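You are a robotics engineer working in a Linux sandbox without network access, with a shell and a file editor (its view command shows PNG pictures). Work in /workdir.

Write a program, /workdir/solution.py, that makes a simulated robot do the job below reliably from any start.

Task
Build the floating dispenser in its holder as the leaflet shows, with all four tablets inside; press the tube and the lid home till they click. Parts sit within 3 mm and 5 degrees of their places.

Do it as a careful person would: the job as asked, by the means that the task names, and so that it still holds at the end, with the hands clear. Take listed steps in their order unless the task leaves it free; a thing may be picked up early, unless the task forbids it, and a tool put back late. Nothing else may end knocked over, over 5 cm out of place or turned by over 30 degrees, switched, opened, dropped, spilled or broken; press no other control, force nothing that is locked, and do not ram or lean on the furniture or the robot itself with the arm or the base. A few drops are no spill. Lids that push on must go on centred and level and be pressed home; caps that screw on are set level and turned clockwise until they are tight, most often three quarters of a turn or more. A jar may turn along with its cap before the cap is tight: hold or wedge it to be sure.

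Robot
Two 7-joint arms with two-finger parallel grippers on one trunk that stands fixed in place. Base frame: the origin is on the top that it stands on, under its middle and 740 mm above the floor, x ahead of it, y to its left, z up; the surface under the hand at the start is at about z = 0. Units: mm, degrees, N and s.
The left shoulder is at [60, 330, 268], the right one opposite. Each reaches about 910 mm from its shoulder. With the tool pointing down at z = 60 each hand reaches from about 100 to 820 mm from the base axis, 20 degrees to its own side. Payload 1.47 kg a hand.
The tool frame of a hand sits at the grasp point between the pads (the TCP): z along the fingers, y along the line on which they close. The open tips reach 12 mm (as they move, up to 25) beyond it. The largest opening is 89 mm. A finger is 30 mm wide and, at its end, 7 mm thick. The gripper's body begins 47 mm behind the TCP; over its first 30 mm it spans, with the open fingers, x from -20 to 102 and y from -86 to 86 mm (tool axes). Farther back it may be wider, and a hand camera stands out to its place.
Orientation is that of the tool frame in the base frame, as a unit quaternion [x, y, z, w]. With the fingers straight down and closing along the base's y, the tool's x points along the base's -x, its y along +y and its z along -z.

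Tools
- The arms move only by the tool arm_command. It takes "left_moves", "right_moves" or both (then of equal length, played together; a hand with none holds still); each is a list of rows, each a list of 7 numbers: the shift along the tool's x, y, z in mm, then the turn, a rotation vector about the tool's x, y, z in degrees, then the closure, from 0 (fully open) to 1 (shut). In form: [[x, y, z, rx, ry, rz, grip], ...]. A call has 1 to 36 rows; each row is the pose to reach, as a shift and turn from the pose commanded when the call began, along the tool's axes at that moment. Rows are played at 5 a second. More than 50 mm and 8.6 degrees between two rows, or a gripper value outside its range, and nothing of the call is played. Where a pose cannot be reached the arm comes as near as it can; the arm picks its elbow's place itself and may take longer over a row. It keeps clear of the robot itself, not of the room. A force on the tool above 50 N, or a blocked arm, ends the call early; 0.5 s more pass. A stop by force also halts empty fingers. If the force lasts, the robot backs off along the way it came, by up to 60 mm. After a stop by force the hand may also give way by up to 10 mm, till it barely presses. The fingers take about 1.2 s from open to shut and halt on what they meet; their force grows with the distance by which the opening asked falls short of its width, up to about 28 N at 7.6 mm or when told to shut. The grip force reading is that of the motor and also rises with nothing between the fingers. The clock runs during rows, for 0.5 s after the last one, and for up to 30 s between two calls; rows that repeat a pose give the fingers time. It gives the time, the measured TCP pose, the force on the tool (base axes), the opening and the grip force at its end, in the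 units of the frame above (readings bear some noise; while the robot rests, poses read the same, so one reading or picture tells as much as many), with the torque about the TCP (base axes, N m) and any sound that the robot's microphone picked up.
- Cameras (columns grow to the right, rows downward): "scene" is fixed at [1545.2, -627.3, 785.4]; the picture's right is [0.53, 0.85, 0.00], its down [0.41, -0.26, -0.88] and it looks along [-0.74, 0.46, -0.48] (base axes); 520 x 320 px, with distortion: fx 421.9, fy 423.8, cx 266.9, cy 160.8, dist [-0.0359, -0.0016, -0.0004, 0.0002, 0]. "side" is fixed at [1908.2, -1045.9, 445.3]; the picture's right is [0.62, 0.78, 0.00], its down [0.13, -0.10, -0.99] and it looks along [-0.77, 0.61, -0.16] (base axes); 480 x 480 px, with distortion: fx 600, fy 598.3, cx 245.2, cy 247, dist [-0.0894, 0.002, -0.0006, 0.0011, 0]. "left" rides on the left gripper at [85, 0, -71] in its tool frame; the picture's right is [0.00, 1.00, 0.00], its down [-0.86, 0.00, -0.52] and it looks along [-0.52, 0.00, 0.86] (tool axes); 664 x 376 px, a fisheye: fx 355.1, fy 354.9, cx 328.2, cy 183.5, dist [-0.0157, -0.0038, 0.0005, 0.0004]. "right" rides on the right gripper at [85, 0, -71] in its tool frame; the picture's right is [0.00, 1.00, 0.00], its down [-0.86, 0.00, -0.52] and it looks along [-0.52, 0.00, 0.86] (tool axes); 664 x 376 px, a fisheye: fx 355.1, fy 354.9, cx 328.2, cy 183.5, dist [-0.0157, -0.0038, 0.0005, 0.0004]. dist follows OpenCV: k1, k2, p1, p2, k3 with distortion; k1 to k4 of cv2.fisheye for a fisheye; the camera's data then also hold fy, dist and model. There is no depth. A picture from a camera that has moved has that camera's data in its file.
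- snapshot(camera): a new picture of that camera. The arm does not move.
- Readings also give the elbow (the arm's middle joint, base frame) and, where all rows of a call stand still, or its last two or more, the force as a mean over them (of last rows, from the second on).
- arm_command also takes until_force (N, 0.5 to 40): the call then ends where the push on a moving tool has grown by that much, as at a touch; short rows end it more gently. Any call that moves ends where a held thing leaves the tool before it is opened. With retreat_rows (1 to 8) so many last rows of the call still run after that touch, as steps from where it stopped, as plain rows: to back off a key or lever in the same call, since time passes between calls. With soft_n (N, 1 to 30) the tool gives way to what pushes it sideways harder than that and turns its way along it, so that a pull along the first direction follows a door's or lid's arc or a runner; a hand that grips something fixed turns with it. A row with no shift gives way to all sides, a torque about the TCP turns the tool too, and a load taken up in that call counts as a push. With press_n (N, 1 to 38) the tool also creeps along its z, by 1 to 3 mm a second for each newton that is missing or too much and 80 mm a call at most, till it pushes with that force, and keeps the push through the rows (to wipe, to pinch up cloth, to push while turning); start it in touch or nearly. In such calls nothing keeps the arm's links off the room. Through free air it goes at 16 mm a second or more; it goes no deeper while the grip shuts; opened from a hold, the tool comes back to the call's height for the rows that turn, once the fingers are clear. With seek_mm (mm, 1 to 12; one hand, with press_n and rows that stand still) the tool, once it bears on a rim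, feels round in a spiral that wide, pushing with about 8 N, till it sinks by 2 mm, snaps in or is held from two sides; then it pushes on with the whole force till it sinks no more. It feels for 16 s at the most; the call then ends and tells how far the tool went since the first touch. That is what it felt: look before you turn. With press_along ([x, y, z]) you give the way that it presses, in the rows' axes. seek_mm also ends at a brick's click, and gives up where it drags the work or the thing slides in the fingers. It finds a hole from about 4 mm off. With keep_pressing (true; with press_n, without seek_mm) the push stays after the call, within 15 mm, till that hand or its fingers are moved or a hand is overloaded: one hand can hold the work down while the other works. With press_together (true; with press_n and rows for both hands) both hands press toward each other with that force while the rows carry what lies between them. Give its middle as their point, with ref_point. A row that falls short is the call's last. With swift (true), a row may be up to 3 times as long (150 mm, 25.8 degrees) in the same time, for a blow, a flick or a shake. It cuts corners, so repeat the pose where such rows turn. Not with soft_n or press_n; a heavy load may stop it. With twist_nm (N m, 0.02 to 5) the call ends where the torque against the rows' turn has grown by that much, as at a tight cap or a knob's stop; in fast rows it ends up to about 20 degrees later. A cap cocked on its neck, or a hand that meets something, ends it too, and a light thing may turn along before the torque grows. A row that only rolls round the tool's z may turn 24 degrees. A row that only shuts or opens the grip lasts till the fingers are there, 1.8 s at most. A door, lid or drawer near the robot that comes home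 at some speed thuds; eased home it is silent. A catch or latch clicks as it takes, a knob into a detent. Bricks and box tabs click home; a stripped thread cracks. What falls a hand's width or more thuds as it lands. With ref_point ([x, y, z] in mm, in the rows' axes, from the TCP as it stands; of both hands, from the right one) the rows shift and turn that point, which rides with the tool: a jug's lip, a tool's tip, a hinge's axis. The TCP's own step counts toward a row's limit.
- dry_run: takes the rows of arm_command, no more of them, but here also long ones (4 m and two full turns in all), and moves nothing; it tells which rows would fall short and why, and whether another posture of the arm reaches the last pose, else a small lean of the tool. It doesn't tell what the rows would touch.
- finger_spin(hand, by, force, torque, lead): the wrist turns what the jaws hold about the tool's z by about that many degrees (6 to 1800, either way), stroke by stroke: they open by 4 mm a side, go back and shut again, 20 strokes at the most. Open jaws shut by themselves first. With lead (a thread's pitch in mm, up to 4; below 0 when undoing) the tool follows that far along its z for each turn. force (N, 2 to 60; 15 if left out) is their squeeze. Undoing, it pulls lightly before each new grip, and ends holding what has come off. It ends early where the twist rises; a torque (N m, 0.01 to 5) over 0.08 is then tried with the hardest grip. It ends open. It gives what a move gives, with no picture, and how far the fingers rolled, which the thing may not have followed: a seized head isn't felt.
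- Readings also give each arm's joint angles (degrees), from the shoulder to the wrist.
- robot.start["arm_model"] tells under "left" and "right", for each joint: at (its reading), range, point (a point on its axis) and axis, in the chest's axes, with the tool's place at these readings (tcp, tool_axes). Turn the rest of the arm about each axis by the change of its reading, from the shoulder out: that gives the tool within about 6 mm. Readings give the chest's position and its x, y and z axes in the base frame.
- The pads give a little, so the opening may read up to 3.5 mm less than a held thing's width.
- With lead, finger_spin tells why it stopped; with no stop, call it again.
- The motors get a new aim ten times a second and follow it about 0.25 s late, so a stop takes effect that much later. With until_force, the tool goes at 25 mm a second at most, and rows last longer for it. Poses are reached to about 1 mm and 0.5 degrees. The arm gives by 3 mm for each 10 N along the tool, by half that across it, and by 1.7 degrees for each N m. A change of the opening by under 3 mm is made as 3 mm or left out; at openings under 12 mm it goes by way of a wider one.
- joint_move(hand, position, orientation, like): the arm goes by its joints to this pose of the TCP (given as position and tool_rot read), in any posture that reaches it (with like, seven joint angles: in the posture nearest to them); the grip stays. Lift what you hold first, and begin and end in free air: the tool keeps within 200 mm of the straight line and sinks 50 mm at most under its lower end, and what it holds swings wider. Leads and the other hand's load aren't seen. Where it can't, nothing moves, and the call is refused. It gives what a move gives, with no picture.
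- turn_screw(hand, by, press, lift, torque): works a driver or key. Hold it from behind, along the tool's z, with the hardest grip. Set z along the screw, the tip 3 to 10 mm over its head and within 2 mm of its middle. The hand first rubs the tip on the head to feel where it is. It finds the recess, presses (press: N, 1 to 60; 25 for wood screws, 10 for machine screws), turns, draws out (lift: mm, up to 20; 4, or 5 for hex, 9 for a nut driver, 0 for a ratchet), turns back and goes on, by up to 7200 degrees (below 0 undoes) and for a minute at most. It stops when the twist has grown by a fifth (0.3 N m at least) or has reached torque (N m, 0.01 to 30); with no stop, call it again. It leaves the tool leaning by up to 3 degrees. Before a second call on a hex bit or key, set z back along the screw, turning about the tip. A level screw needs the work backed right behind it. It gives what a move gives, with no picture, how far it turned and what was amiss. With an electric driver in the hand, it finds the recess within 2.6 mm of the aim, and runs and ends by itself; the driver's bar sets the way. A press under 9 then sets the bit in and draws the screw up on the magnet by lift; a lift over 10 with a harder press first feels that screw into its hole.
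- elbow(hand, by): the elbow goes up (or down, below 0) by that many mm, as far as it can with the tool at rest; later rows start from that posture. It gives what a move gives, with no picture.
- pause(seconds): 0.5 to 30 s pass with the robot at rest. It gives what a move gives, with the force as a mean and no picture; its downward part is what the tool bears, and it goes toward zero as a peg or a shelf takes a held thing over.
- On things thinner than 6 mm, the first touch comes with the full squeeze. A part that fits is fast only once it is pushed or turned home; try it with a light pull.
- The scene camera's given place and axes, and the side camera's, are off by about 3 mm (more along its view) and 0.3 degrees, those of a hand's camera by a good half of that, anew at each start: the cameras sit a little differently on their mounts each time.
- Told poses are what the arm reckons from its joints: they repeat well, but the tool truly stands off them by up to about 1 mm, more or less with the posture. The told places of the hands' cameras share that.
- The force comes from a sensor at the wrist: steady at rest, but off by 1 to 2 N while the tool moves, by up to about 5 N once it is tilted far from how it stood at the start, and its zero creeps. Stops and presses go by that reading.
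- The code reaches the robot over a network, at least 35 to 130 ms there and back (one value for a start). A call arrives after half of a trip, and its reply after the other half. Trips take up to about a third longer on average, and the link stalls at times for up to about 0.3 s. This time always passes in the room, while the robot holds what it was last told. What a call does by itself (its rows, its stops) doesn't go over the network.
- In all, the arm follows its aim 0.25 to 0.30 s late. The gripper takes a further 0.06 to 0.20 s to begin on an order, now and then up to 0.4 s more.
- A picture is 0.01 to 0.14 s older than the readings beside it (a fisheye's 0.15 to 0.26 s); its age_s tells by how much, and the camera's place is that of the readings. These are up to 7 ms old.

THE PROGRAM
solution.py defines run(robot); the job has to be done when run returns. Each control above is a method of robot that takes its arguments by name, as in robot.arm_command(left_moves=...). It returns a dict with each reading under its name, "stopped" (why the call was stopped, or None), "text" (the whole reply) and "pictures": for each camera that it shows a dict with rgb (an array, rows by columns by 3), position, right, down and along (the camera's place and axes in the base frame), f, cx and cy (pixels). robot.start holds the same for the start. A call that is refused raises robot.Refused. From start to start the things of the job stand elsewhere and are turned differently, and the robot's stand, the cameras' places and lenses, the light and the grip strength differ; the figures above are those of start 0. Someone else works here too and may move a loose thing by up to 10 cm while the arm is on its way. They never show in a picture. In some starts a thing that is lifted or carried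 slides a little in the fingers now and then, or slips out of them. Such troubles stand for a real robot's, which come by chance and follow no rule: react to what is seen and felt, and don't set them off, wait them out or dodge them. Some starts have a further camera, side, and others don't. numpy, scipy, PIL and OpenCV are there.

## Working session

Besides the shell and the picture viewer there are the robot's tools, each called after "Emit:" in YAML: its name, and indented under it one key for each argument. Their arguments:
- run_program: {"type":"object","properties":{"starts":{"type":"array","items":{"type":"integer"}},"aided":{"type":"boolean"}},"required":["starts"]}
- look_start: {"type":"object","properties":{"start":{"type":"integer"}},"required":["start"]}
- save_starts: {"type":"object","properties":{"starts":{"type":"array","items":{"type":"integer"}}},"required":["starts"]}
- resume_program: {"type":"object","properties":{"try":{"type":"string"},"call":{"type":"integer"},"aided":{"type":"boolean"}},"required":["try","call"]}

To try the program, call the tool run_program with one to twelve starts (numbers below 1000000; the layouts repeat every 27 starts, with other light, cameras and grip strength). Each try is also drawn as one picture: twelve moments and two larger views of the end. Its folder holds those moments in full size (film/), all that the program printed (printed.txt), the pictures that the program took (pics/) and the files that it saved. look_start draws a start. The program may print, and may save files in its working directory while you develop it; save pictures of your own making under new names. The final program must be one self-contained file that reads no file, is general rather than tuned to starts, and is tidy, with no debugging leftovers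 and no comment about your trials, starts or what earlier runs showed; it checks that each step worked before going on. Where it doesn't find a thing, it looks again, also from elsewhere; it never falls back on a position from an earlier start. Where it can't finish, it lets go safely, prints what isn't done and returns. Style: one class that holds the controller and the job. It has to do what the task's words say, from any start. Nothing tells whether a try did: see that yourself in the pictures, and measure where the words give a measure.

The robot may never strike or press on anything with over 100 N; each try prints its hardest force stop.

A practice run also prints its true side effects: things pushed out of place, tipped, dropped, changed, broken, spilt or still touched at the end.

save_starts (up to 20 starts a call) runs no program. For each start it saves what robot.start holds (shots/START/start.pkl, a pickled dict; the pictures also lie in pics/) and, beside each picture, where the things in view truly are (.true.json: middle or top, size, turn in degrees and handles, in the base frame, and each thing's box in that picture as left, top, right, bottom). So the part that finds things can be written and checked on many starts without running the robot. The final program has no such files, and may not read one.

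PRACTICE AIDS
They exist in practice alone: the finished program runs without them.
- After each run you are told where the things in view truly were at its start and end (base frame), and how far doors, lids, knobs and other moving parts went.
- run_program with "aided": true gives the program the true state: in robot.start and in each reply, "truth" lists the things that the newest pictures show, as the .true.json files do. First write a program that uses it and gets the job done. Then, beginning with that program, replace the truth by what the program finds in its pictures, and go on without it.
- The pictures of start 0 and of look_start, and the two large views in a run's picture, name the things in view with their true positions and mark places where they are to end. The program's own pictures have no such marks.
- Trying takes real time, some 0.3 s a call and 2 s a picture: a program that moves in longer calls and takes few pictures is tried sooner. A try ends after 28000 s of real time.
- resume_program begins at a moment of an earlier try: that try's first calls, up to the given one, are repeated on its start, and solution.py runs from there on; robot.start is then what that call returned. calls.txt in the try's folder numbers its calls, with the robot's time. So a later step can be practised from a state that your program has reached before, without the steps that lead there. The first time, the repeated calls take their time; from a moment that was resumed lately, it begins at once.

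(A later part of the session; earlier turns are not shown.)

```bash
cd /workdir && cat src/50_arms.py
```

```text
# ------------------------------------------------------------------------------------------
# Arm postures and free space
# ------------------------------------------------------------------------------------------
def arm_chain(model, readings):
    """An arm's joints in the base frame."""
    chest, chest_axes = np.array(readings["chest position"], float), np.array(readings["chest axes"], float)
    axes = unit(np.array(model["axis"], float) @ chest_axes)
    cross = np.array([np.cross(np.eye(3), axis) for axis in axes])
    return SimpleNamespace(
        zero=np.array(model["at"], float), limits=np.array(model["range"], float), axes=axes, cross=cross,
        square=cross @ cross, points=np.array(model["point"], float) @ chest_axes + chest,
        tcp=np.array(model["tcp"], float) @ chest_axes + chest,
        rot=(np.array(model["tool_axes"], float) @ chest_axes).T)


def forward(chain, angles):
    """Tool position and orientation, and each joint's place and axis."""
    change = np.radians(angles - chain.zero)[:, None, None]
    turns = np.eye(3) + np.sin(change) * chain.cross + (1 - np.cos(change)) * chain.square
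    rot, shift, points, axes = np.eye(3), np.zeros(3), np.empty((7, 3)), np.empty((7, 3))
    for index in range(7):
        points[index], axes[index] = rot @ chain.points[index] + shift, rot @ chain.axes[index]
        rot = rot @ turns[index]
        shift = points[index] - rot @ chain.points[index]
    return rot @ chain.tcp + shift, rot @ chain.rot, points, axes


def follow(chain, angles, pos, rot, elbow_up=False):
    """The joint angles that the arm takes on moving to a pose, or None if it can't get there."""
    for _ in range(25 if elbow_up else 6):
        tcp, now, points, axes = forward(chain, angles)
        error = np.concatenate([(pos - tcp) / 300, np.radians(turn_between(now, rot))])
        jacobian = np.vstack([np.cross(axes, tcp - points).T / 300, axes.T])
        if elbow_up:
            error, jacobian = np.append(error, -np.radians(angles[2])), np.vstack([jacobian, np.eye(7)[2]])
        if np.linalg.norm(error) < 2e-3:
            inside = (angles > chain.limits[:, 0] + 5).all() and (angles < chain.limits[:, 1] - 5).all()
            return angles if inside and angles[3] > STRAIGHTEST_ELBOW else None
        step = np.degrees(jacobian.T @ np.linalg.solve(jacobian @ jacobian.T + 1e-5 * np.eye(len(error)), error))
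        angles = angles + step / max(1.0, abs(step).max() / 25)
    return None


def polar(chain, hand, pos, rot):
    """A pose as azimuth about the shoulder, radius, height, wrist roll and tilt."""
    offset, (yaw, tilt) = pos - chain.points[0], yaw_and_tilt(rot)
    azimuth = heading(offset)
    return np.array([azimuth, np.hypot(*offset[:2]), pos[2], SIDE[hand] * (yaw - azimuth) % 360, tilt])


def cartesian(chain, hand, place):
    azimuth, radius, height, roll, tilt = place
    pos = chain.points[0] * [1, 1, 0] + radius * level(azimuth) + height * UP
    return pos, attitude(azimuth + SIDE[hand] * roll, tilt)


def natural_posture(chain, hand, pos, rot):
    """Joint angles for a pose with the elbow up, or None."""
    azimuth, _, _, roll, _ = polar(chain, hand, pos, rot)
    return follow(chain, np.array([-SIDE[hand] * azimuth, 10, 0, 110, 0, 60, roll - 180.0]), pos, rot, True)


def ways_between(begin, end):
    """Lines through polar places from one to another: the direct one, then ever wider detours."""
    yield begin, end
    top = max(begin[2], end[2])
    for height in (top, top + 50, 240, top + 110, 310, top + 200):
        for widest, nearest, farthest, lean in ((180, 0, 999, 1), (180, 300, 560, 1), (50, 400, 520, 1),
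                                                (50, 380, 480, 0), (180, 520, 560, 0)):
            yield begin, *(np.array([np.clip(each[0], -widest, widest), np.clip(each[1], nearest, farthest), height,
                                     each[3], each[4] * lean]) for each in (begin, end)), end


def sweep(chain, hand, begin, end):
    """Poses a row apart on the line between two polar places."""
    change = end - begin
    length = np.linalg.norm([np.radians(change[0]) * max(begin[1], end[1]), change[1], change[2]])
    rotation = np.hypot(change[0] + SIDE[hand] * change[3], change[4])
    count = int(np.ceil(max(length / ROW_SHIFT, rotation / ROW_TURN) - 0.01))
    return [cartesian(chain, hand, begin + change * step / count) for step in range(1, count + 1)]


def hand_balls(opening):
    """The fingers and the rest of the hand as balls (x, y, z, radius) in the tool frame."""
    tip, half = tip_reach(opening), opening / 2
    fingers = [(x, side * (half + 3.5), tip - back, 4) for side in (-1, 1) for x in (-11, 0, 11) for back in (4, 14)]
    fingers += [(x, side * (half + 7), tip - back, 8) for side in (-1, 1) for x in (-8, 8) for back in (27, 42)]
    body = [(0, side * (half + 22), z, 20) for side in (-1, 1) for z in (-45, -68)]
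    body += [(0, y, -88, 38) for y in (-25, 25)] + [(0, 0, -130, 48), (0, 0, -180, 52), (55, 0, -110, 20)]
    body += [(84, y, z, 21) for y in (-14, 14) for z in (-68, -85)]
    return np.array(fingers, float), np.array(body, float)


def arm_balls(chain, angles):
    """The upper arm, the elbow's housings, the forearm and the wrist as balls."""
    _, _, points, axes = forward(chain, angles)
    shoulder, elbow, wrist = points[1], points[3], points[5]
    shares = np.linspace(0, 1, 6)[1:, None]
    centres = [shoulder + shares * (elbow - shoulder), elbow + shares * (wrist - elbow),
               elbow + 55 * axes[3], elbow - 45 * axes[3], wrist + 40 * axes[5], wrist - 40 * axes[5], points[6]]
    return np.column_stack([np.vstack(centres), [75] * 5 + [85, 80, 70, 60, 60] + [50] * 4 + [55]])


def shoulder_balls(chain, angles):
    """An arm's pedestal and the housings of its shoulder, with the room that the robot keeps round them."""
    _, _, points, axes = forward(chain, angles)
    upper_arm = points[1] + 130 * unit(points[3] - points[1])
    return np.array([[*points[1] + along * axes[1], 75] for along in (-70, 0, 70)]
                    + [[*upper_arm + along * axes[1], 50] for along in (-90, 90)]
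                    + [[*points[1][:2], height, PEDESTAL_RADIUS] for height in range(0, 240, 40)])


def placed_balls(balls, pos, rot):
    return np.column_stack([balls[:, :3] @ rot.T + pos, balls[:, 3]])


def drum(centre, axis, radius, height):
    """Distance function of a cylinder."""
    def distance(points):
        along = (points - centre) @ axis
        out = np.linalg.norm(points - centre - along[:, None] * axis, axis=1) - radius
        over = abs(along) - height / 2
        return np.hypot(np.maximum(out, 0), np.maximum(over, 0)) + np.minimum(np.maximum(out, over), 0)
    return distance


def block(faces):
    """Distance function of a convex solid given as (point, outward normal) of each face."""
    normals = np.array([normal for _, normal in faces])
    offsets = np.array([np.dot(point, normal) for point, normal in faces])
    return lambda points: (points @ normals.T - offsets).max(1)


def ball_cluster(balls):
    return lambda points: (np.linalg.norm(points[:, None] - balls[:, :3], axis=-1) - balls[:, 3]).min(1)


def box(low, high, centre=(0.0, 0.0, 0.0), yaw=0.0):
    axes = turn([0, 0, yaw]).T
    return [(centre + np.array(corner) @ axes, sign * axis) for corner, sign in ((low, -1), (high, 1)) for axis in axes]


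def part_solid(part):
    return drum(part.centre, part.axis, PARTS[part.kind].radius, PARTS[part.kind].height)


def floor_at(height):
    return block([(height * UP, UP)])


def holder_solids(holder):
    centre = np.array([*holder[:2], 0.0])
    return dict(
        plate=block(box((-PLATE_HALF, -PLATE_HALF, -99), (PLATE_HALF, PLATE_HALF, BOLT_TOP), centre, holder[2])),
        socket=drum(centre, UP, SOCKET_RADIUS, 2 * SOCKET_TOP))


def furniture(holder, leaflet, wall):
    """Distance functions of the holder, the leaflet, the wall and the robot's camera mast."""
    edge, lean = np.array([*leaflet[:2], 0.0]), np.radians(LEAFLET_LEAN)
    board = (edge, np.sin(lean) * UP - np.cos(lean) * level(leaflet[2]))
    stand = box((-5, -LEAFLET_HALF - 5, -99), (LEAFLET_DEPTH, LEAFLET_HALF + 5, LEAFLET_TOP), edge, leaflet[2])
    return dict(
        holder_solids(holder), leaflet=block(stand + [board]), wall=block([(wall[0] * wall[1], -wall[0])]),
        mast_foot=drum(np.zeros(3), UP, 53, 90), mast_plate=block(box((-130, -28, 75), (79, 28, 107))),
        mast=drum(np.array([-85.0, 0.0, 400.0]), unit(np.array([-85.0, 0.0, 294.0])), 24, 720))


def clearances(balls, obstacles):
    """Least gap to each obstacle, for each of several sets of balls."""
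    flat = np.reshape(balls, (-1, 4))
    return np.array([(distance(flat[:, :3]) - flat[:, 3]).reshape(len(balls), -1).min(1) for distance in obstacles])


def is_clear(gaps, room):
    """Whether a move keeps that much room, or no less than it has at its ends."""
    return (gaps.min(1) > np.minimum(gaps[:, [0, -1]].min(1) - 2, room)).all()


def grasp_position(part, rot, lowest):
    """Where the TCP goes to take a part across its axis, the fingers ending `lowest` short of its far end."""
    shape = PARTS[part.kind]
    far = -part.axis if part.axis @ rot[:, 2] < 0.1 else part.axis
    sin, cos = abs(far @ rot[:, 0]), max(far @ rot[:, 2], 1e-3)
    aside, depth = min(10.0, 15 * sin / cos), 10 * sin ** 2
    pad = [np.sign(far @ rot[:, 0]) * aside, 0.0, tip_reach(shape.width) - depth]
    pos = part.centre + far * (shape.height / 2 - lowest - (15 - aside) * sin - depth * cos) - rot @ pad
    corner = pos[2] + tip_reach(shape.width) * rot[2, 2] - 15 * abs(rot[2, 0])
    return pos + UP * max(0.0, 3.0 - corner)


def hover_position(part, pos, rot):
    """The place clear of the table's things from which the hand goes to `pos` at a part."""
    way = unit(UP - rot[:, 2])
    top = part.centre[2] + (PARTS[part.kind].radius if is_lying(part) else PARTS[part.kind].height / 2)
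    return pos + way * max(40.0, (max(LOOSE_TOP + 45, top + 50) - pos[2]) / way[2])


def in_tool(part, pos, rot):
    return thing(part.kind, (part.centre - pos) @ rot, part.axis @ rot)


def in_base(part, pos, rot):
    return thing(part.kind, pos + rot @ part.centre, rot @ part.axis)


def righting_tilt(held, goal=0.0):
    """The least tilt of the tool at which the axis of the part that it holds slants by `goal`."""
    axis = TOOL_DOWN @ held.axis
    lean = np.degrees(np.arctan2(axis[0], axis[2]))
    return min(wrap(lean - goal), wrap(lean + goal), key=abs)


def part_balls(part):
    points = circles(PARTS[part.kind].outline, 12)[0] @ frame_along(part.axis).T + part.centre
    return np.column_stack([points, np.full(len(points), 2.0)])


def looking_at(point, distance, rot, off_axis):
    """TCP position from which the hand's camera sees a point so many degrees off the fingers' direction."""
    sight = rot @ [-np.sin(np.radians(off_axis)), 0.0, np.cos(np.radians(off_axis))]
    return point - distance * sight - rot @ CAMERA_PLACE
```

```bash
cd /workdir && sed -n 1,420p src/60_job.py
```

```text
# ------------------------------------------------------------------------------------------
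# The job
# ------------------------------------------------------------------------------------------
class Setback(Exception):
    """A step went otherwise than planned; the job goes on from a fresh look."""


class Cramped(Setback):
    """No plan was found within the usual margins."""


class DispenserBuilder:
    def __init__(self, robot):
        self.robot, self.readings = robot, robot.start
        self.chains = {hand: arm_chain(robot.start["arm_model"][hand], robot.start) for hand in HANDS}
        self.opening = dict.fromkeys(HANDS, FULL_OPENING)
        self.mounts = {hand: np.zeros(6) for hand in HANDS}
        self.calibrated = set()
        self.sockets = {}            # the dispenser's axis, as each hand has seen it since the last step
        self.parking, self.parked_arm = {}, {}
        self.active = None           # the hand that is away from its parking place
        self.held = None             # the part in the active hand, in the tool frame
        self.loose, self.built = [], []
        self.unchecked = False       # the last of the built parts has not yet been seen in its place
        self.clicked = False         # since the last part went in
        self.setbacks = 0            # likewise
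        self.slack = 0.0             # how much of the room kept round the robot itself may be used up
        self.silent = []             # parts that were pressed without a click
        self.barred = []             # poses at which a hand was held up
        self.refused = []            # postures from which the elbow could not be set right
        self.chance = np.random.default_rng(0)
        self.focus = np.zeros(3)     # where a missing part is looked for first
        self.holder = self.table = self.furniture = None

    def note(self, text):
        print(f"{self.readings['clock']:6.1f} s  {text}", file=LOG, flush=True)
        if text.startswith("setback"): print(f"{self.readings['clock']:6.1f} s  {text[:100]}")

    # ---- readings and plain moves ------------------------------------------------------------
    def pose(self, hand):
        return (np.array(self.readings[hand + "_position"], float),
                Rotation.from_quat(self.readings[hand + "_tool_rot"]).as_matrix())

    def angles(self, hand):
        return np.array(self.readings[hand + "_joint angles"], float)

    def width(self, hand):
        return self.readings[hand + "_gripper_width"]

    def play(self, hand, poses, **options):
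        """Plays poses as rows. Tells whether the call was stopped at a touch that was asked for."""
        for first in range(0, len(poses), CALL_ROWS):
            pos, rot = self.pose(hand)
            rows = [[*(place - pos) @ rot, *turn_between(rot, facing) @ rot, 1 - self.opening[hand] / FULL_OPENING]
                    for place, facing in poses[first:first + CALL_ROWS]]
            self.readings = self.robot.arm_command(**{hand + "_moves": np.array(rows).tolist()}, **options)
            stopped = self.readings["stopped"]
            self.clicked |= "snap" in self.readings["text"].partition("heard:")[2]
            if "heard" in self.readings["text"]: self.debug("heard", self.readings["text"].partition("heard")[2].splitlines()[0])
            if self.held and self.width(hand) < PARTS[self.held.kind].width - 12:
                self.debug("slip", stopped, self.pose(hand)[0], self.width(hand))
                raise Setback(f"the {self.held.kind} slipped out of the fingers")
            if stopped and options:
                return True
            miss = np.linalg.norm(self.pose(hand)[0] - poses[:first + CALL_ROWS][-1][0])
            if stopped or (miss > 12 and "press_n" not in options):
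                self.debug("short", hand, self.pose(hand)[0], poses[:first + CALL_ROWS][-1][0], self.angles(hand), self.readings["text"].splitlines()[-2][:200])
                self.barred += [(hand, *self.pose(hand)), (hand, *poses[-1])]
                raise Setback(stopped or "the arm fell short")
        return False

    def straight(self, hand, pos, rot=None, step=ROW_SHIFT, **options):
        begin, facing = self.pose(hand)
        rotation = np.zeros(3) if rot is None else turn_between(facing, rot)
        count = int(np.ceil(max(np.linalg.norm(pos - begin) / step, np.linalg.norm(rotation) / ROW_TURN, 1)))
        shares = np.minimum(np.arange(1, count + 2) / count, 1)
        return self.play(hand, [(begin + share * (pos - begin), turn(share * rotation) @ facing) for share in shares],
                         **options)

    def settle(self, hand, pos, rot):
        """Goes to a pose nearby and corrects what the arm leaves over."""
        for _ in range(4):
            if np.linalg.norm(self.pose(hand)[0] - pos) < 0.45:
                break
            self.straight(hand, pos, rot, step=15)

    def feel(self, hand, pos, force, rot=None):
        """Goes slowly towards a place; tells whether something was touched on the way."""
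        return self.straight(hand, pos, rot, step=5, until_force=force)

    def set_fingers(self, hand, opening):
        self.opening[hand] = min(opening, FULL_OPENING)
        self.play(hand, [self.pose(hand)] * 3)

    def joint_move(self, hand, pos, rot, posture):
        self.readings = self.robot.joint_move(
            hand=hand, position=pos.tolist(), orientation=Rotation.from_matrix(rot).as_quat().tolist(),
            like=posture.tolist())
        if self.readings["stopped"]:
            raise Setback(self.readings["stopped"])

    def look(self, hand):
        picture = self.robot.snapshot(camera=hand)["pictures"][hand]
        self.pics = getattr(self, "pics", -1) + 1
        print(self.pics, hand, self.width(hand), *self.mounts[hand], file=PICS, flush=True)
        return remounted(make_view(picture, self.width(hand)), self.mounts[hand])

    # ---- free space and routes -----------------------------------------------------------------
    def obstacles(self, hand, without=()):
        """What is in the way of a hand, apart from some parts and pieces of furniture."""
        return ([distance for name, distance in self.furniture.items() if name not in without]
                + [part_solid(part) for part in self.loose + self.built if not any(part is each for each in without)]
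                + [drum(self.chains[hand].points[0] * [1, 1, 0], UP, PEDESTAL_RADIUS - self.slack / 3, 680)]
                + [self.parked_solid(OTHER[hand])])

    def parked_solid(self, hand):
        return ball_cluster(self.parked_arm[hand] - [0, 0, 0, self.slack])

    def arm_gaps(self, hand, postures):
        """Gaps between the arm's links and the room, the assembly and the other arm."""
        things = [*self.furniture.values(), *map(part_solid, self.built), floor_at(0.0)]
        return clearances([arm_balls(self.chains[hand], each) for each in postures],
                          things + [self.parked_solid(OTHER[hand])])

    def hand_gaps(self, hand, poses, opening, held=None, without=(), floor=None):
        """Gaps between the hand, with what it holds, and all else."""
        fingers, body = hand_balls(opening)
        balls = np.vstack([fingers, body] + ([part_balls(held)] if held else []))
        gaps = clearances([placed_balls(balls, *pose) for pose in poses], self.obstacles(hand, without))
        low = clearances([placed_balls(body if floor is None else balls, *pose) for pose in poses], [floor_at(floor or 0.0)])
        return np.vstack([gaps, low])

    def postures_along(self, hand, angles, poses):
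        """The postures that the arm takes along poses, or None if it can't follow them."""
        postures = [angles]
        for pos, rot in poses:
            postures.append(follow(self.chains[hand], postures[-1], pos, rot))
            if postures[-1] is None or abs(postures[-1] - postures[-2]).max() > 25:
                return None
        return postures

    def spare(self, hand, pos, rot, *ends):
        """The least room (mm) and joint range (degrees) that the arm, with its elbow up, has to spare
        on its way from a pose to some places; below zero if it can't go there."""
        postures = [natural_posture(self.chains[hand], hand, pos, rot)]
        for end in ends if postures[0] is not None else ():
            line = np.linspace(pos, end, int(np.linalg.norm(end - pos) / 30) + 2)[1:]
            postures += self.postures_along(hand, postures[0], [(place, rot) for place in line]) or [None]
        if any(each is None for each in postures):
            return -1.0
        elbow, wrist = np.array(postures)[:, [3, 5]].T
        return min(elbow.min() - STRAIGHTEST_ELBOW - 3, 171 + self.slack / 6 - elbow.max(), wrist.min() - 12,
                   self.arm_gaps(hand, postures).min() - 9)

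    def workable(self, options, now=True):
        """Sorts options (cost, hand, pos, rot, ends, ...) and leaves those that the arm can do, the
        easy ones first. With `now`, there has to be a way from where it is to the first of `ends`;
        without, only easy ones count."""
        tight = []
        for option in sorted(options, key=lambda each: each[0]):
            spare = self.spare(*option[1:4], *option[4])
            if 0 <= spare < 8:
                tight.append(option)
            elif spare >= 8 and (not now or self.route(option[1], option[4][0], option[3]) is not None):
                yield option
        yield from (each for each in tight if now and self.route(each[1], each[4][0], each[3]) is not None)

    def with_elbow_up(self, hand, angles):
        """A posture without the elbow's sideways drift, if that matters and there is room to take it."""
        chain = self.chains[hand]
        posture = follow(chain, angles, *forward(chain, angles)[:2], elbow_up=True)
        if posture is None or abs(posture - angles).max() < 8 or any(abs(each - angles).max() < 4 for each in self.refused):
            return angles
        between = np.linspace(angles, posture, 5)
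        poses = [forward(chain, each)[:2] for each in between]
        gaps = self.hand_gaps(hand, poses, self.width(hand), self.held)
        return posture if is_clear(gaps, 15) and is_clear(self.arm_gaps(hand, between), 8) else angles

    def route(self, hand, pos, rot):
        """The lowest clear way to a pose, as legs between which the elbow is set right, or None."""
        chain, angles = self.chains[hand], self.angles(hand)
        begin, end = polar(chain, hand, *self.pose(hand)), polar(chain, hand, pos, rot)
        begin[3] = angles[6] + 180 + wrap(begin[3] - angles[6] - 180)
        opening = max(self.width(hand), self.opening[hand])
        for corners in ways_between(begin, end):
            legs = [leg for leg in (sweep(chain, hand, *pair) for pair in zip(corners, corners[1:])) if leg]
            if not is_clear(self.hand_gaps(hand, sum(legs, [self.pose(hand)]), opening, self.held, floor=LOOSE_TOP), 20):
                continue
            postures = [angles]
            for leg in legs:
                more = self.postures_along(hand, self.with_elbow_up(hand, postures[-1]), leg)
                if more is None:
                    break
                postures += more
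            else:
                gaps = self.arm_gaps(hand, postures)
                if is_clear(gaps, 8) and gaps[:, -1].min() > 5 and postures[-1][5] > 0:
                    return legs
        return None

    def raise_elbow(self, hand):
        """Sets the elbow right where that is due; tells whether the arm is now as planned."""
        angles = self.angles(hand)
        posture = self.with_elbow_up(hand, angles)
        try:
            if posture is not angles:
                self.joint_move(hand, *self.pose(hand), posture)
        except self.robot.Refused:
            self.debug("refused", hand, angles, posture)
            self.refused.append(angles)
            return False
        return True

    def travel(self, hand, pos, rot):
        """Moves a hand through free air, after parking the other one."""
        if self.active not in (hand, None):
            self.park(self.active)
        legs = self.route(hand, pos, rot)
        if legs is None:
            raise Cramped("no clear way for the arm")
        self.active = hand
        for leg in legs:
            if not self.raise_elbow(hand):
                return self.travel(hand, pos, rot)
            self.play(hand, leg + leg[-1:])
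        self.raise_elbow(hand)

    def park(self, hand):
        roll = np.clip(self.angles(hand)[6] + 180, 45, 315)
        self.travel(hand, *cartesian(self.chains[hand], hand, [*self.parking[hand], roll, 0.0]))
        self.active = None

    def choose_parking(self, hand):
        """A place high up and as far to the hand's own side as the wall allows."""
        chain = self.chains[hand]
        for outward, radius in ((40, 390), (25, 390), (10, 390), (0, 360), (-10, 320), (-20, 320)):
            place = [SIDE[hand] * outward, radius, 380.0]
            poses = [cartesian(chain, hand, [*place, roll, 0.0]) for roll in range(45, 360, 45)]
            body = [placed_balls(hand_balls(FULL_OPENING)[1], *pose) for pose in poses]
            posture = natural_posture(chain, hand, *poses[3])
            balls = np.vstack([*body, arm_balls(chain, posture)])
            if clearances([balls], self.furniture.values()).min() > 25:
                break
        self.parking[hand] = place
        self.parked_arm[hand] = np.vstack([balls + [0, 0, 0, 15], shoulder_balls(chain, posture)])

    def effort(self, hand, pos, rot):
        """Rough cost of bringing a hand to a pose. It grows near the arm's limits and where the hand
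        was held up before, and after setbacks it is blurred so that other choices get their turn."""
        now, then = (polar(self.chains[hand], hand, *pose) for pose in (self.pose(hand), (pos, rot)))
        strain = (max(0.0, abs(then[3] - 180) - 135) / 10 + max(0.0, abs(then[1] - 440) - 150) / 50
                  + max(0.0, -SIDE[hand] * then[0] - 55) / 10)
        strain += 5 * sum(other == hand and np.linalg.norm(place - pos) < 100
                          and np.linalg.norm(turn_between(facing, rot)) < 35 for other, place, facing in self.barred)
        return (abs(then[3] - self.angles(hand)[6] - 180) / 90 + abs(then[0] - now[0]) / 90 + strain
                + 2 * (hand != self.active) + self.setbacks * self.chance.random())

    # ---- looking -------------------------------------------------------------------------------
    def survey(self):
        """Looks over the table with both hands and finds the furniture and the parts."""
        order = sorted(HANDS, key=lambda hand: SIDE[hand] * self.pose(hand)[0][1])
        for hand in order:
            self.straight(hand, np.maximum(self.pose(hand)[0], [-np.inf, -np.inf, LEAFLET_TOP + 65]))
        views, leaflet = [], None
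        for count, (place, tilt) in enumerate(SURVEY_POSES, 1):
            for hand in order:
                pos, rot = np.array(place, float) * [1, SIDE[hand], 1], attitude(0.0, tilt)
                self.joint_move(hand, pos, rot, natural_posture(self.chains[hand], hand, pos, rot))
                views.append(self.look(hand))
            if count >= 2:
                self.holder, leaflet = find_holder(views), find_leaflet(views)
                if self.holder is not None and leaflet is not None:
                    break
        else:
            raise Setback("the holder and the leaflet were not both found")
        self.table = cv2.convexHull(GROUND[ground_maps(views)["table"] > 0].astype(np.float32))
        self.furniture = furniture(self.holder, leaflet, find_wall(views, self.holder, leaflet))
        self.update(views)
        self.note(f"holder at {self.holder[:2].round()}, {len(self.loose)} parts in sight")
        for hand in HANDS:
            self.choose_parking(hand)
        for hand in HANDS:
            self.park(hand)

    def is_open_table(self, place, margin=0.0):
        """Whether a place is on the table, within reach and clear of the furniture."""
        shoulders = min(np.hypot(*(place - chain.points[0])[:2]) for chain in self.chains.values())
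        point = np.array([[place[0], place[1], 20.0]])
        return (cv2.pointPolygonTest(self.table, (float(place[0]), float(place[1])), True) > 25 + margin
                and 75 + margin < shoulders < 950
                and all(self.furniture[name](point)[0] > 8 + margin for name in ("leaflet", "socket", "mast_foot")))

    def update(self, views):
        """Brings the list of loose parts up to date with what some views show."""
        wanted = [LOOKS_LIKE.get(kind, kind) for kind in BUILD_ORDER[len(self.built):]]
        kept = [part for part in self.loose if not any(is_gone(view, part) for view in views)]
        self.loose = []
        for part in find_parts(views, wanted, self.is_open_table, self.built):
            twins = [old for old in kept if np.linalg.norm(old.centre - part.centre) < 30]
            kept = [old for old in kept if not any(old is twin for twin in twins)]
            for twin in twins:
                part.slots, part.tints = part.slots + twin.slots, part.tints + twin.tints
            if part.slots @ part.axis < 0:
                part.axis = other_way_round(part)
            known = sum(other.kind == part.kind for other in self.loose + kept)
            if twins or part.match > 0.8 or known < wanted.count(part.kind) + (part.kind == "tablet"):
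                self.loose.append(part)
        self.loose += kept

    def viewpoints(self, point, distance, tilts, off_axis, hands=HANDS, yaws=range(0, 360, 15)):
        """Poses from which a hand's camera sees a point, the handiest first."""
        options = []
        for hand in hands:
            for rank, rot in ((rank, attitude(yaw, tilt)) for rank, tilt in enumerate(tilts) for yaw in yaws):
                pos = looking_at(point, distance, rot, off_axis)
                if self.hand_gaps(hand, [(pos, rot)], FULL_OPENING, floor=LOOSE_TOP).min() > 20:
                    options.append((self.effort(hand, pos, rot) + 2 * rank, hand, pos, rot, [pos]))
        return (option[1:4] for option in self.workable(options))

    def calibrate(self, hand):
        """Measures the holder and the mount of a hand's camera from several sides."""
        point, views, yaws = np.array([*self.holder[:2], BOLT_TOP]), [], []
        while len(views) < 5:
            others = [yaw for yaw in range(0, 360, 15)
                      if all(abs(wrap(yaw - each)) > 55 + 30 * (len(yaws) < 3) for each in yaws)]
            _, pos, rot = next(self.viewpoints(point, 210, (0, -20), 20, [hand], others), (None, None, None))
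            if pos is None:
                break
            self.travel(hand, pos, rot)
            views.append(self.look(hand))
            yaws.append(yaw_and_tilt(rot)[0])
            result = fit_holder_and_mount(views, self.holder) if len(views) >= 3 else None
            if result:
                self.holder, self.mounts[hand] = result
                self.sockets[hand] = self.holder[:2]
                self.furniture.update(holder_solids(self.holder))
                self.calibrated.add(hand)
                self.debug("calibrated", hand, *result, len(views))
                return
        self.note(f"setback: the {hand} hand has no good view of the holder")

    def candidates(self, kind):
        """The loose parts that may be of a kind. The ballast is the disc with the least tint."""
        parts = [part for part in self.loose if part.kind == LOOKS_LIKE.get(kind, kind)]
        if kind != "ballast" or not parts:
            return parts
        tint, palest = min(((np.median(part.tints or TINT_LIMIT), part) for part in parts), key=lambda each: each[0])
        return [palest] if tint < TINT_LIMIT or len(parts) > BUILD_ORDER.count("tablet") else []

    def search(self, kind):
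        """Looks over the table, outwards from the focus, till a part of that kind is in sight."""
        cells = np.array([[*cell, 10.0] for cell in GROUND[::8, ::8].reshape(-1, 2)])
        cells = cells[[self.is_open_table(cell) for cell in cells]]
        while len(cells) and not self.candidates(kind):
            point = cells[np.linalg.norm(cells - self.focus, axis=1).argmin()]
            unseen = np.linalg.norm(cells - point, axis=1) > 60
            for hand, pos, rot in self.viewpoints(point, 400, (-15, 10), 22):
                self.opening[hand] = FULL_OPENING
                self.travel(hand, pos, rot)
                view = self.look(hand)
                self.update([view])
                unseen &= ~(in_picture(view, project(view, cells), 45) & ~behind_fingers(view, cells, 6.0)
                            & (sight_lines(view, project(view, cells))[:, 2] < -0.7))
                break
            cells = cells[unseen]
        if not self.candidates(kind):
            raise Setback(f"no {kind} is in sight")

    def locate(self, hand, part):
        """Measures a loose part from close by; None if it is no longer there."""
        view = self.look(hand)
        self.update([view])
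        near = [each for each in self.loose if each.kind == part.kind and np.linalg.norm(each.centre - part.centre) < 30]
        for each in near:
            errors = [(0, 4.0), (1, 4.0)] + [(5, 4.0)] * is_lying(each)
            fit = fit_edges([view], each, twists_along(np.eye(3), *errors), len(errors))
            match = outline_match(view, fit, 1.0, 3)[0]
            self.debug("locate", each.kind, fit.centre, fit.centre - each.centre, slant(each.axis), fit.support, float(match), each.view is view, each.tints[:2], each.slots @ each.axis, self.pics)
            if fit.support > 0.3 and match > 0.4:
                each.centre, each.axis = fit.centre, fit.axis
                return each
        self.loose = [each for each in self.loose if not any(each is other for other in near)]
        return None

    def measure_held(self, hand):
        """Measures how the part sits in the fingers; tells whether that worked."""
        view, (pos, rot) = self.look(hand), self.pose(hand)
        best = None
        for doubt in (1, 3):
            twists = twists_along(rot, (0, 3.0 * doubt), (2, 3.0 * doubt), (4, 5.0 * doubt), (1, 0.7), (3, 0.5))
            fit = fit_edges([view], in_base(self.held, pos, rot), twists, 3)
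            self.debug("held", fit.kind, in_tool(fit, pos, rot).centre, in_tool(fit, pos, rot).centre - self.held.centre, righting_tilt(in_tool(fit, pos, rot)), fit.support, self.width(hand), self.pics)
            best = fit if best is None or fit.support > best.support + 0.1 else best
            if best.support > 0.55:
                break
        if best.support > 0.3:
            self.held = in_tool(best, pos, rot)
        return best.support > 0.3

    def inspect(self, hand):
        """Looks down on the assembly and measures where its axis stands. Tells whether that
        worked and, if its newest part is unchecked, whether that is in its place."""
        top = max(self.built, key=top_of)
        point = np.array([*top.centre[:2], top_of(top)])
        self.opening[hand] = FULL_OPENING
        for _, pos, rot in islice(self.viewpoints(point, 135, (-15, 0), 17, [hand]), 0, 12, 4):
            self.travel(hand, pos, rot)
            view = self.look(hand)
            fit = fit_from_above(view, top)
            newest = thing(self.built[-1].kind, [*fit.centre[:2], self.built[-1].centre[2]])
            self.debug("inspect", hand, top.kind, fit.centre, fit.support, self.built[-1].kind, len(self.built), self.pics, is_seated(view, newest), *([float(stack_height(view, newest) - top_of(newest)), np.array(tints([view], newest))] if newest.kind == "tablet" else []))
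            if fit.support > 0.45 and (not self.unchecked or is_seated(view, newest)):
                self.sockets[hand] = fit.centre[:2]
                for part in self.built:
                    part.centre[:2] = fit.centre[:2]
                return True
        return False

    def find_axis(self, hand):
        """Has a hand measure where the next part is to go."""
```

```bash
cd /workdir && sed -n 421,830p src/60_job.py
```

```text
        if not self.built:
            self.calibrate(hand)
        elif not self.inspect(hand):
            raise Setback("the dispenser is not seen as it should be")

    # ---- planning ------------------------------------------------------------------------------
    def grasps(self, part, lowest, hands, attitudes, without=(), penalty=lambda rot: 0.0):
        """The ways (cost, hand, orientation) to take a part, the best first. For a part that is
        only thought to be there, `without` names the real one."""
        options, opening = [], min(PARTS[part.kind].width + FINGER_ROOM, FULL_OPENING)
        for hand in hands:
            for rot in attitudes:
                pos = grasp_position(part, rot, lowest)
                above = hover_position(part, pos, rot)
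                if not 150 < np.linalg.norm((pos - 230 * rot[:, 2] - self.chains[hand].points[0])[:2]) < 760:
                    continue
                line = [(place, rot) for place in np.linspace(above, pos, 5)]
                gap = self.hand_gaps(hand, line, opening, without=[part, *without]).min()
                if gap > 3 and (rot[2, 2] < -0.999 or is_clear(
                        self.hand_gaps(hand, line, opening, in_tool(part, pos, rot), [part, *without]), 3)):
                    cost = self.effort(hand, above, rot) + max(0.0, 16 - gap) / 3 + penalty(rot)
                    options.append((cost, hand, pos, rot, [above]))
        return ((cost, hand, rot) for cost, hand, _, rot, _ in self.workable(options, now=not without))

    def direct_grasp(self, part, without=()):
        """The best way to take an upright part from straight above, or None."""
        attitudes = [attitude(yaw) for yaw in range(0, 360, 10) if slant(part.axis) < 20]
        hands = [hand for hand in HANDS if hand in self.calibrated]
        return next(self.grasps(part, PARTS[part.kind].grip, hands, attitudes, without), None)

    def shifting_grasps(self, part, goal, without=()):
        """The ways to take a part so that it can be left with its axis slanting by `goal`."""
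        yaws = (heading(part.axis), heading(-part.axis)) if is_lying(part) else range(0, 360, 10 if self.slack else 20)
        tilts, step = {}, (10 if is_lying(part) else 14) // (2 if self.slack else 1)
        for rot in (attitude(yaw, tilt) for yaw in yaws for tilt in range(-70, 71, step)):
            tilts[rot.tobytes()] = (rot, yaw_and_tilt(rot)[1], righting_tilt(in_tool(part, part.centre, rot), goal))
        return self.grasps(
            part, PARTS[part.kind].lowest, HANDS, [rot for rot, _, last in tilts.values() if abs(last) < 88], without,
            lambda rot: sum((tilt / 35) ** 2 for tilt in tilts[rot.tobytes()][1:]))

    def free_spots(self, place, radius, without):
        """Places with room for a part and the fingers round it, the nearest and roomiest first."""
        cells = np.array([[*cell, 10.0] for cell in GROUND[::5, ::5].reshape(-1, 2)])
        gap = np.min([distance(cells) for distance in self.obstacles(HANDS[0], without)], axis=0) - radius
        reach = np.array([np.linalg.norm((cells - chain.points[0])[:, :2], axis=1) for chain in self.chains.values()])
        cost = (np.linalg.norm(cells - place, axis=1) + 4 * np.maximum(70 - gap, 0)
                + 3 * np.maximum(abs(reach - 450) - 130, 0).min(0) + 4 * np.maximum(240 - cells[:, 0], 0)
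                + 4 * np.maximum(200 - np.linalg.norm(cells[:, :2] - self.holder[:2], axis=1), 0)
                + sum(300 * (np.linalg.norm((cells - pos)[:, :2], axis=1) < 60) for _, pos, _ in self.barred))
        spots = []
        for index in np.argsort(cost):
            if gap[index] > 30 and self.is_open_table(cells[index], radius + 40) and all(
                    np.linalg.norm(cells[index] - spot) > 70 for spot in spots):
                spots.append(cells[index])
                yield cells[index]

    def resting_place(self, hand, held, goal, part):
        """Where a hand can leave a part that it holds, or will hold, as `held`, the axis slanting by
        `goal`, for the work to go on from there: (the part's middle, the tool's yaw), or None."""
        shape, tilt, lying = PARTS[held.kind], righting_tilt(held, goal), 45 < goal < 135
        radius = max(shape.radius, shape.height / 2 * lying)
        opening = min(shape.width + FINGER_ROOM, FULL_OPENING)
        for spot in islice(self.free_spots(part.centre, radius, [part]), 14):
            options = []
            for yaw in range(0, 360, 20):
                rot = attitude(yaw, tilt)
                axis = rot @ held.axis
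                left = thing(held.kind, resting(held.kind, spot, heading(axis) if lying else None).centre, axis)
                pos = left.centre - rot @ held.centre
                ends = [pos + UP * LIFT, hover_position(left, pos, rot)]
                line = [(place, rot) for end in ends for place in np.linspace(end, pos, 4)]
                gap = self.hand_gaps(hand, line, opening, without=[part]).min()
                if gap > 4:
                    options.append((self.effort(hand, ends[0], rot) + max(0.0, 25 - gap) / 4, hand, pos, rot, ends, left, yaw))
            for *_, left, yaw in islice(self.workable(options, now=held is self.held), 5 if lying else 1):
                if goal > 135 or (next(self.shifting_grasps(left, 0.0, [part]), None) if lying
                                  else self.direct_grasp(left, [part])):
                    return left.centre, yaw
        return None

    def rearrangement(self, part):
        """How a part that can't be built in as it rests gets nearer to that:
        (hand, orientation to take it with, slant to leave it at), or None."""
        lying = TUBE_REST_SLANT if part.kind == "tube" else 90.0
        for goal in (0.0, lying) if is_lying(part) else (0.0,) if slant(part.axis) < 45 else (lying, 180.0):
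            for _, hand, rot in islice(self.shifting_grasps(part, goal), 8):
                held = in_tool(part, grasp_position(part, rot, PARTS[part.kind].lowest), rot)
                if self.resting_place(hand, held, goal, part):
                    return hand, rot, goal
        return None

    def seat(self, hand, kind):
        """A part as it is to sit in the dispenser, by a hand's own measure of its axis."""
        shape = PARTS[kind]
        below = sum(part.kind == kind for part in self.built) * shape.height
        return thing(kind, [*self.sockets.get(hand, self.holder[:2]), shape.seat + below + shape.height / 2])

    def mouth(self):
        return max([SOCKET_TOP, *map(top_of, self.built)])

    def holding_pose(self, centre, yaw, goal=0.0):
        """The tool's pose that brings the held part to a place, its axis slanting by `goal`."""
        rot = attitude(yaw, righting_tilt(self.held, goal))
        return centre - rot @ self.held.centre, rot

    def insertion_yaw(self, hand):
        """The best yaw of the tool for building the held part in."""
        shape, seat, options = PARTS[self.held.kind], self.seat(hand, self.held.kind), []
        for yaw in range(0, 360, 15):
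            pos, rot = self.holding_pose(seat.centre, yaw)
            above = pos + UP * (self.mouth() + 30 - foot_of(seat))
            pos[2] = max(pos[2], self.mouth() + tip_reach(shape.width) - 15) if seat.kind in DROPPED_IN else pos[2]
            gap = self.hand_gaps(hand, [(above, rot), (pos, rot)], shape.width + 16, None, ["plate", "socket", *self.built]).min()
            if gap > 8:
                options.append((self.effort(hand, above, rot) + max(0.0, 30 - gap) / 10, hand, pos, rot, [above], yaw))
        for *_, yaw in self.workable(options):
            return yaw
        raise Cramped("the holder is out of this hand's reach")

    # ---- handling ------------------------------------------------------------------------------
    def take(self, hand, part, rot, lowest, kind):
        """Looks at a part from above it, takes it and lifts it."""
        shape, self.focus = PARTS[kind], part.centre.copy()
        self.opening[hand] = min(shape.width + FINGER_ROOM, FULL_OPENING)
        pos = grasp_position(part, rot, lowest)
        self.travel(hand, hover_position(part, pos, rot), rot)
        seen = self.locate(hand, part)
        if seen is None or np.linalg.norm(seen.centre - part.centre) > 14 or seen.axis @ part.axis < 0.97 \
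                or not any(seen is each for each in self.candidates(kind)):
            raise Setback(f"the {kind} is not where or as it was seen")
        if is_lying(seen):
            rot = turn([0, 0, wrap(heading(seen.axis) - heading(part.axis))]) @ rot
        target = thing(kind, [*seen.centre[:2], shape.radius if is_lying(seen) else shape.height / 2], seen.axis) \
            if kind == "ballast" else seen
        pos = grasp_position(target, rot, lowest)
        above = hover_position(seen, pos, rot)
        self.straight(hand, above, rot)
        if self.feel(hand, pos, 6.0) and np.linalg.norm(self.pose(hand)[0] - pos) > 2.5:
            self.barred.append((hand, pos, rot))
            self.straight(hand, above)
            raise Setback(f"the fingers met something on the way to the {kind}")
        self.set_fingers(hand, 0.0)
        width = self.width(hand)
        self.debug("grip", kind, width, self.readings[hand + "_grasp_force"], self.pose(hand)[0] - pos)
        if abs(width - shape.width + 0.7) > 3.2 or (kind == "ballast" and width > WIDEST_BALLAST):
            seen.tints = [1.0] * 99 if kind == "ballast" and abs(width - PARTS["tablet"].width) < 1.6 else seen.tints
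            self.set_fingers(hand, shape.width + FINGER_ROOM)
            self.straight(hand, above)
            raise Setback(f"the fingers closed to {width:.1f} mm, which is no {kind}")
        self.loose = [each for each in self.loose if each is not seen]
        self.held = in_tool(target, *self.pose(hand))
        self.straight(hand, above, step=25)
        self.measure_held(hand)

    def release(self, hand, room):
        width, self.held = PARTS[self.held.kind].width, None
        self.set_fingers(hand, width + room)

    def put_down(self, hand, goal):
        """Leaves the held part on a free spot, its axis slanting by `goal`."""
        place = self.resting_place(hand, self.held, goal, in_base(self.held, *self.pose(hand)))
        if place is None:
            raise Cramped(f"there is no room to put the {self.held.kind} down")
        pos, rot = self.holding_pose(*place, goal)
        self.travel(hand, pos + UP * LIFT, rot)
        self.measure_held(hand)
        pos, rot = self.holding_pose(*place, goal)
        self.straight(hand, pos + UP * (LIFT - 10), rot)
        if not self.feel(hand, pos - 10 * UP, 4.0) or self.pose(hand)[0][2] > pos[2] + 7:
            self.barred.append((hand, pos, rot))
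            raise Setback(f"the {self.held.kind} did not come down on the table")
        part = in_base(self.held, *self.pose(hand))
        self.release(hand, FINGER_ROOM)
        self.focus = part.centre
        self.loose.append(thing(LOOKS_LIKE.get(part.kind, part.kind), place[0], part.axis, view=None, match=1.0, slots=part.axis,
                                tints=[float(part.kind == "tablet")] * 3))
        self.straight(hand, hover_position(part, *self.pose(hand)), step=20)

    def fetch(self, kind):
        """Takes a part of a kind upright into a hand, after standing it up or shifting it if need be."""
        for _ in range(5):
            self.search(kind)
            parts = self.candidates(kind)
            options = [(*grasp, part) for part in parts for grasp in [self.direct_grasp(part)] if grasp]
            if options:
                _, hand, rot, part = min(options, key=lambda each: each[0] + 5 * (each[3].match < 0.68))
                if hand in self.sockets:
                    self.take(hand, part, rot, PARTS[kind].grip, kind)
                    return hand
                self.find_axis(hand)
                continue
            part = self.study(min(parts, key=lambda each: np.linalg.norm(each.centre[:2] - self.holder[:2])))
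            if part is None or self.direct_grasp(part):
                continue
            plan = self.rearrangement(part)
            if plan is None:
                raise Cramped(f"the {kind} can't be taken where it is")
            self.shift(part, kind, *plan)
        raise Setback(f"the {kind} did not come to hand")

    def shift(self, part, kind, hand, rot, goal):
        self.take(hand, part, rot, PARTS[kind].lowest, kind)
        self.put_down(hand, goal)

    def clear_way_for_lid(self):
        """Shifts the lid if the float, once it is on, would leave the hand no room to take it."""
        self.search("lid")
        lid = self.candidates("lid")[0]
        self.built.append(thing("float", [*self.holder[:2], PARTS["float"].seat + PARTS["float"].height / 2]))
        has_room = self.direct_grasp(lid, [lid])
        self.built.pop()
        plan = None if has_room or np.linalg.norm(lid.centre[:2] - self.holder[:2]) > 220 else self.rearrangement(lid)
        if plan:
            self.shift(lid, "lid", *plan)

    def study(self, part):
        """Takes a good look at a part; gives it as now known, or None if it is not there."""
        self.focus = part.centre.copy()
        across = [yaw for yaw in range(0, 360, 15) if abs(level(yaw) @ part.axis) < 0.8]
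        for hand, pos, rot in self.viewpoints(part.centre, 250, (0, 15, 30, -20), 22, yaws=across):
            self.opening[hand] = FULL_OPENING
            self.travel(hand, pos, rot)
            return self.locate(hand, part)
        return part

    def insert(self, hand):
        """Lowers the held part onto its seat, or as far as the fingers go with a part that is dropped in."""
        kind, yaw = self.held.kind, self.insertion_yaw(hand)
        shape, seat = PARTS[kind], self.seat(hand, kind)
        over = seat.centre + UP * (self.mouth() - foot_of(seat))
        self.travel(hand, *self.holding_pose(over + 30 * UP, yaw))
        for _ in range(3):
            if not self.measure_held(hand) or abs(righting_tilt(self.held)) > 12:
                raise Setback(f"the {kind} sits badly in the fingers")
            pos, rot = self.holding_pose(over + 8 * UP, yaw)
            self.straight(hand, pos, rot, step=15)
            self.settle(hand, pos, rot)
            pos = self.holding_pose(seat.centre, yaw)[0]
            if kind in DROPPED_IN:
                pos[2] = self.mouth() + tip_reach(shape.width)
            self.feel(hand, pos - 6 * UP, 3.0 if kind in DROPPED_IN else 5.0)
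            self.debug("down", kind, self.pose(hand)[0] - pos, self.readings[hand + "_wrist_force"], self.readings["stopped"] is not None)
            if self.pose(hand)[0][2] > pos[2] + 4:
                self.play(hand, [self.pose(hand)] * 3, press_n=8, seek_mm=3)
                self.debug("seek", kind, self.pose(hand)[0] - pos, self.readings[hand + "_wrist_force"], self.readings["stopped"], self.readings["text"].splitlines()[-2:])
                self.ease_off(hand)
            if self.pose(hand)[0][2] < pos[2] + 4:
                return
            self.straight(hand, [*self.pose(hand)[0][:2], self.holding_pose(over, yaw)[0][2] + 20], step=15)
        raise Setback(f"the {kind} does not go in")

    def ease_off(self, hand):
        self.play(hand, [self.pose(hand)] * 5, press_n=2)
        self.debug("eased", self.pose(hand)[0], self.readings[hand + "_wrist_force"], self.clicked)

    def press(self, hand, kind):
        """Presses straight down, harder each time, till a click is heard, and eases off."""
        for force in PRESS_FORCES[kind]:
            if not self.clicked:
                self.play(hand, [self.pose(hand)] * 5, press_n=force)
                self.debug("press", force, self.pose(hand)[0], self.readings[hand + "_wrist_force"], self.clicked)
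        self.ease_off(hand)

    def press_from_above(self, hand, part):
        """Presses a part home with the finger tips."""
        pos = part.centre + UP * (PARTS[part.kind].height / 2 + tip_reach(PRESSING_OPENING))
        attitudes = [attitude(yaw) for yaw in range(0, 360, 15)]
        for _, _, rot in islice(self.grasps(part, PARTS[part.kind].height, [hand], attitudes, self.built), 1):
            self.opening[hand] = PRESSING_OPENING
            self.travel(hand, pos + 40 * UP, rot)
            self.settle(hand, pos + 20 * UP, rot)
            if self.feel(hand, pos - 5 * UP, 5.0):
                self.press(hand, part.kind)
            self.straight(hand, pos + 50 * UP, step=20)

    def build_in(self, hand):
        """Puts the held part into the dispenser and presses it home if it is one that clicks."""
        kind = self.held.kind
        self.insert(hand)
        if kind in PRESS_FORCES:
            self.press(hand, kind)
        if kind in DROPPED_IN:
            self.straight(hand, self.pose(hand)[0] + 1.2 * UP)
        self.count_in(self.seat(hand, kind))
        self.release(hand, 8.0 if kind in DROPPED_IN else 16.0)
        self.straight(hand, [*self.pose(hand)[0][:2], self.mouth() + 55], step=20)

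    def count_in(self, part):
        self.built.append(part)
        self.sockets, self.unchecked = {}, True

    def check(self, hand):
        """Makes sure that the newest part is in its place and has clicked if it should."""
        part = self.built[-1]
        if not self.inspect(hand):
            self.built.pop()
            self.unchecked = False
            raise Setback(f"the {part.kind} is not seen in its place")
        for _ in range(2):
            if part.kind in PRESS_FORCES and not self.clicked:
                self.press_from_above(hand, part)
                self.sockets = {}
        if part.kind in PRESS_FORCES and not self.clicked:
            self.silent.append(part.kind)
        self.note(f"the {part.kind} is in")
        self.unchecked, self.clicked, self.setbacks, self.slack = False, False, 0, 0.0

    def back_off(self, hand):
        """Draws a hand up into free air; each setback in a row tries it in another direction."""
        pos, rot = self.pose(hand)
        shoulder = min((chain.points[0] for chain in self.chains.values()), key=lambda each: np.linalg.norm(each - pos))
        way = UP + (-rot[:, 2], 0.0, level(heading(pos - shoulder)))[(self.setbacks - 1) % 3]
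        floor = LOOSE_TOP
        if np.linalg.norm(pos[:2] - self.holder[:2]) < 120:
            way, floor = UP - rot[:, 2], self.mouth()
        balls = np.vstack([hand_balls(self.width(hand))[0]] + ([part_balls(self.held)] if self.held else []))
        rise = floor + 20 - placed_balls(balls, pos, rot)[:, 2].min()
        self.straight(hand, pos + way / way[2] * max(rise, 0.0), step=20)

    def recover(self):
        """Gets the active hand empty and into free air after a setback."""
        hand = self.active
        if hand is None:
            return
        if self.held and self.width(hand) < PARTS[self.held.kind].width - 6:
            kind, self.focus, self.held = self.held.kind, self.pose(hand)[0] * [1, 1, 0], None
            if np.linalg.norm(self.focus[:2] - self.holder[:2]) < 90 and kind == BUILD_ORDER[len(self.built)]:
                self.count_in(self.seat(hand, kind))
        if self.held is None:
            self.opening[hand] = max(self.width(hand), self.opening[hand], 30.0)
        self.back_off(hand)
        if self.held:
            self.sockets = {}
            self.put_down(hand, self.resting_slant(hand))

    def resting_slant(self, hand):
        """The slant of the held part's axis at which it is easiest to put down, upright if that can be."""
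        lying = TUBE_REST_SLANT if self.held.kind == "tube" else 90.0
        part = in_base(self.held, *self.pose(hand))
        goals = [goal for goal in (0.0, lying, 180.0) if abs(righting_tilt(self.held, goal)) < 88]
        return next((goal for goal in goals if self.resting_place(hand, self.held, goal, part)), 0.0)

    def let_go(self):
        """Leaves the hands empty and out of the way; a part that can't be taken elsewhere is lowered where it is."""
        for attempt in range(6):
            self.setbacks = attempt + 1
            try:
                if self.held and attempt >= 3:
                    self.feel(self.active, self.pose(self.active)[0] * [1, 1, 0], 4.0)
                    self.release(self.active, FINGER_ROOM)
                self.recover()
                if self.active:
                    self.park(self.active)
                return
            except (Setback, self.robot.Refused) as setback:
                self.note(f"setback: {setback}")

    # ---- the whole job -------------------------------------------------------------------------
    def advance(self):
        """Builds the next part in."""
        if self.setbacks:
            self.recover()
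        for hand in HANDS:
            if hand not in self.calibrated and not self.built:
                self.calibrate(hand)
        if not self.unchecked:
            kind = BUILD_ORDER[len(self.built)]
            if kind == "float" and self.setbacks < 3:
                self.clear_way_for_lid()
            self.build_in(self.fetch(kind))
        self.check(self.active)

    def run(self):
        try:
            self.survey()
            while self.unchecked or len(self.built) < len(BUILD_ORDER):
                try:
                    self.advance()
                except (Setback, self.robot.Refused) as setback:
                    self.note(f"setback: {setback}")
                    self.setbacks += 1
                    self.slack = min(self.slack + 10 * isinstance(setback, Cramped), 30)
                    if self.setbacks > MOST_SETBACKS:
                        raise
        except (Setback, self.robot.Refused) as setback:
            print(f"Stopped: {setback}.")
        undone = [f"the {kind} is not in" for kind in BUILD_ORDER[len(self.built) - self.unchecked:]]
        undone += [f"the {kind} did not click" for kind in self.silent]
        self.let_go()
        print("Not done: " + "; ".join(undone) + "." if undone else "Done: the dispenser is built.")

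    def debug(self, *values):
        np.set_printoptions(precision=2, suppress=True, linewidth=200)
        print(f"{self.readings['clock']:6.1f}  .", *(round(each, 2) if isinstance(each, float) else np.round(each, 2) if isinstance(each, list) else each for each in values), file=LOG, flush=True)


LOG, PICS = open("log.txt", "w"), open("pics.txt", "w")


def run(robot):
    DispenserBuilder(robot).run()
```

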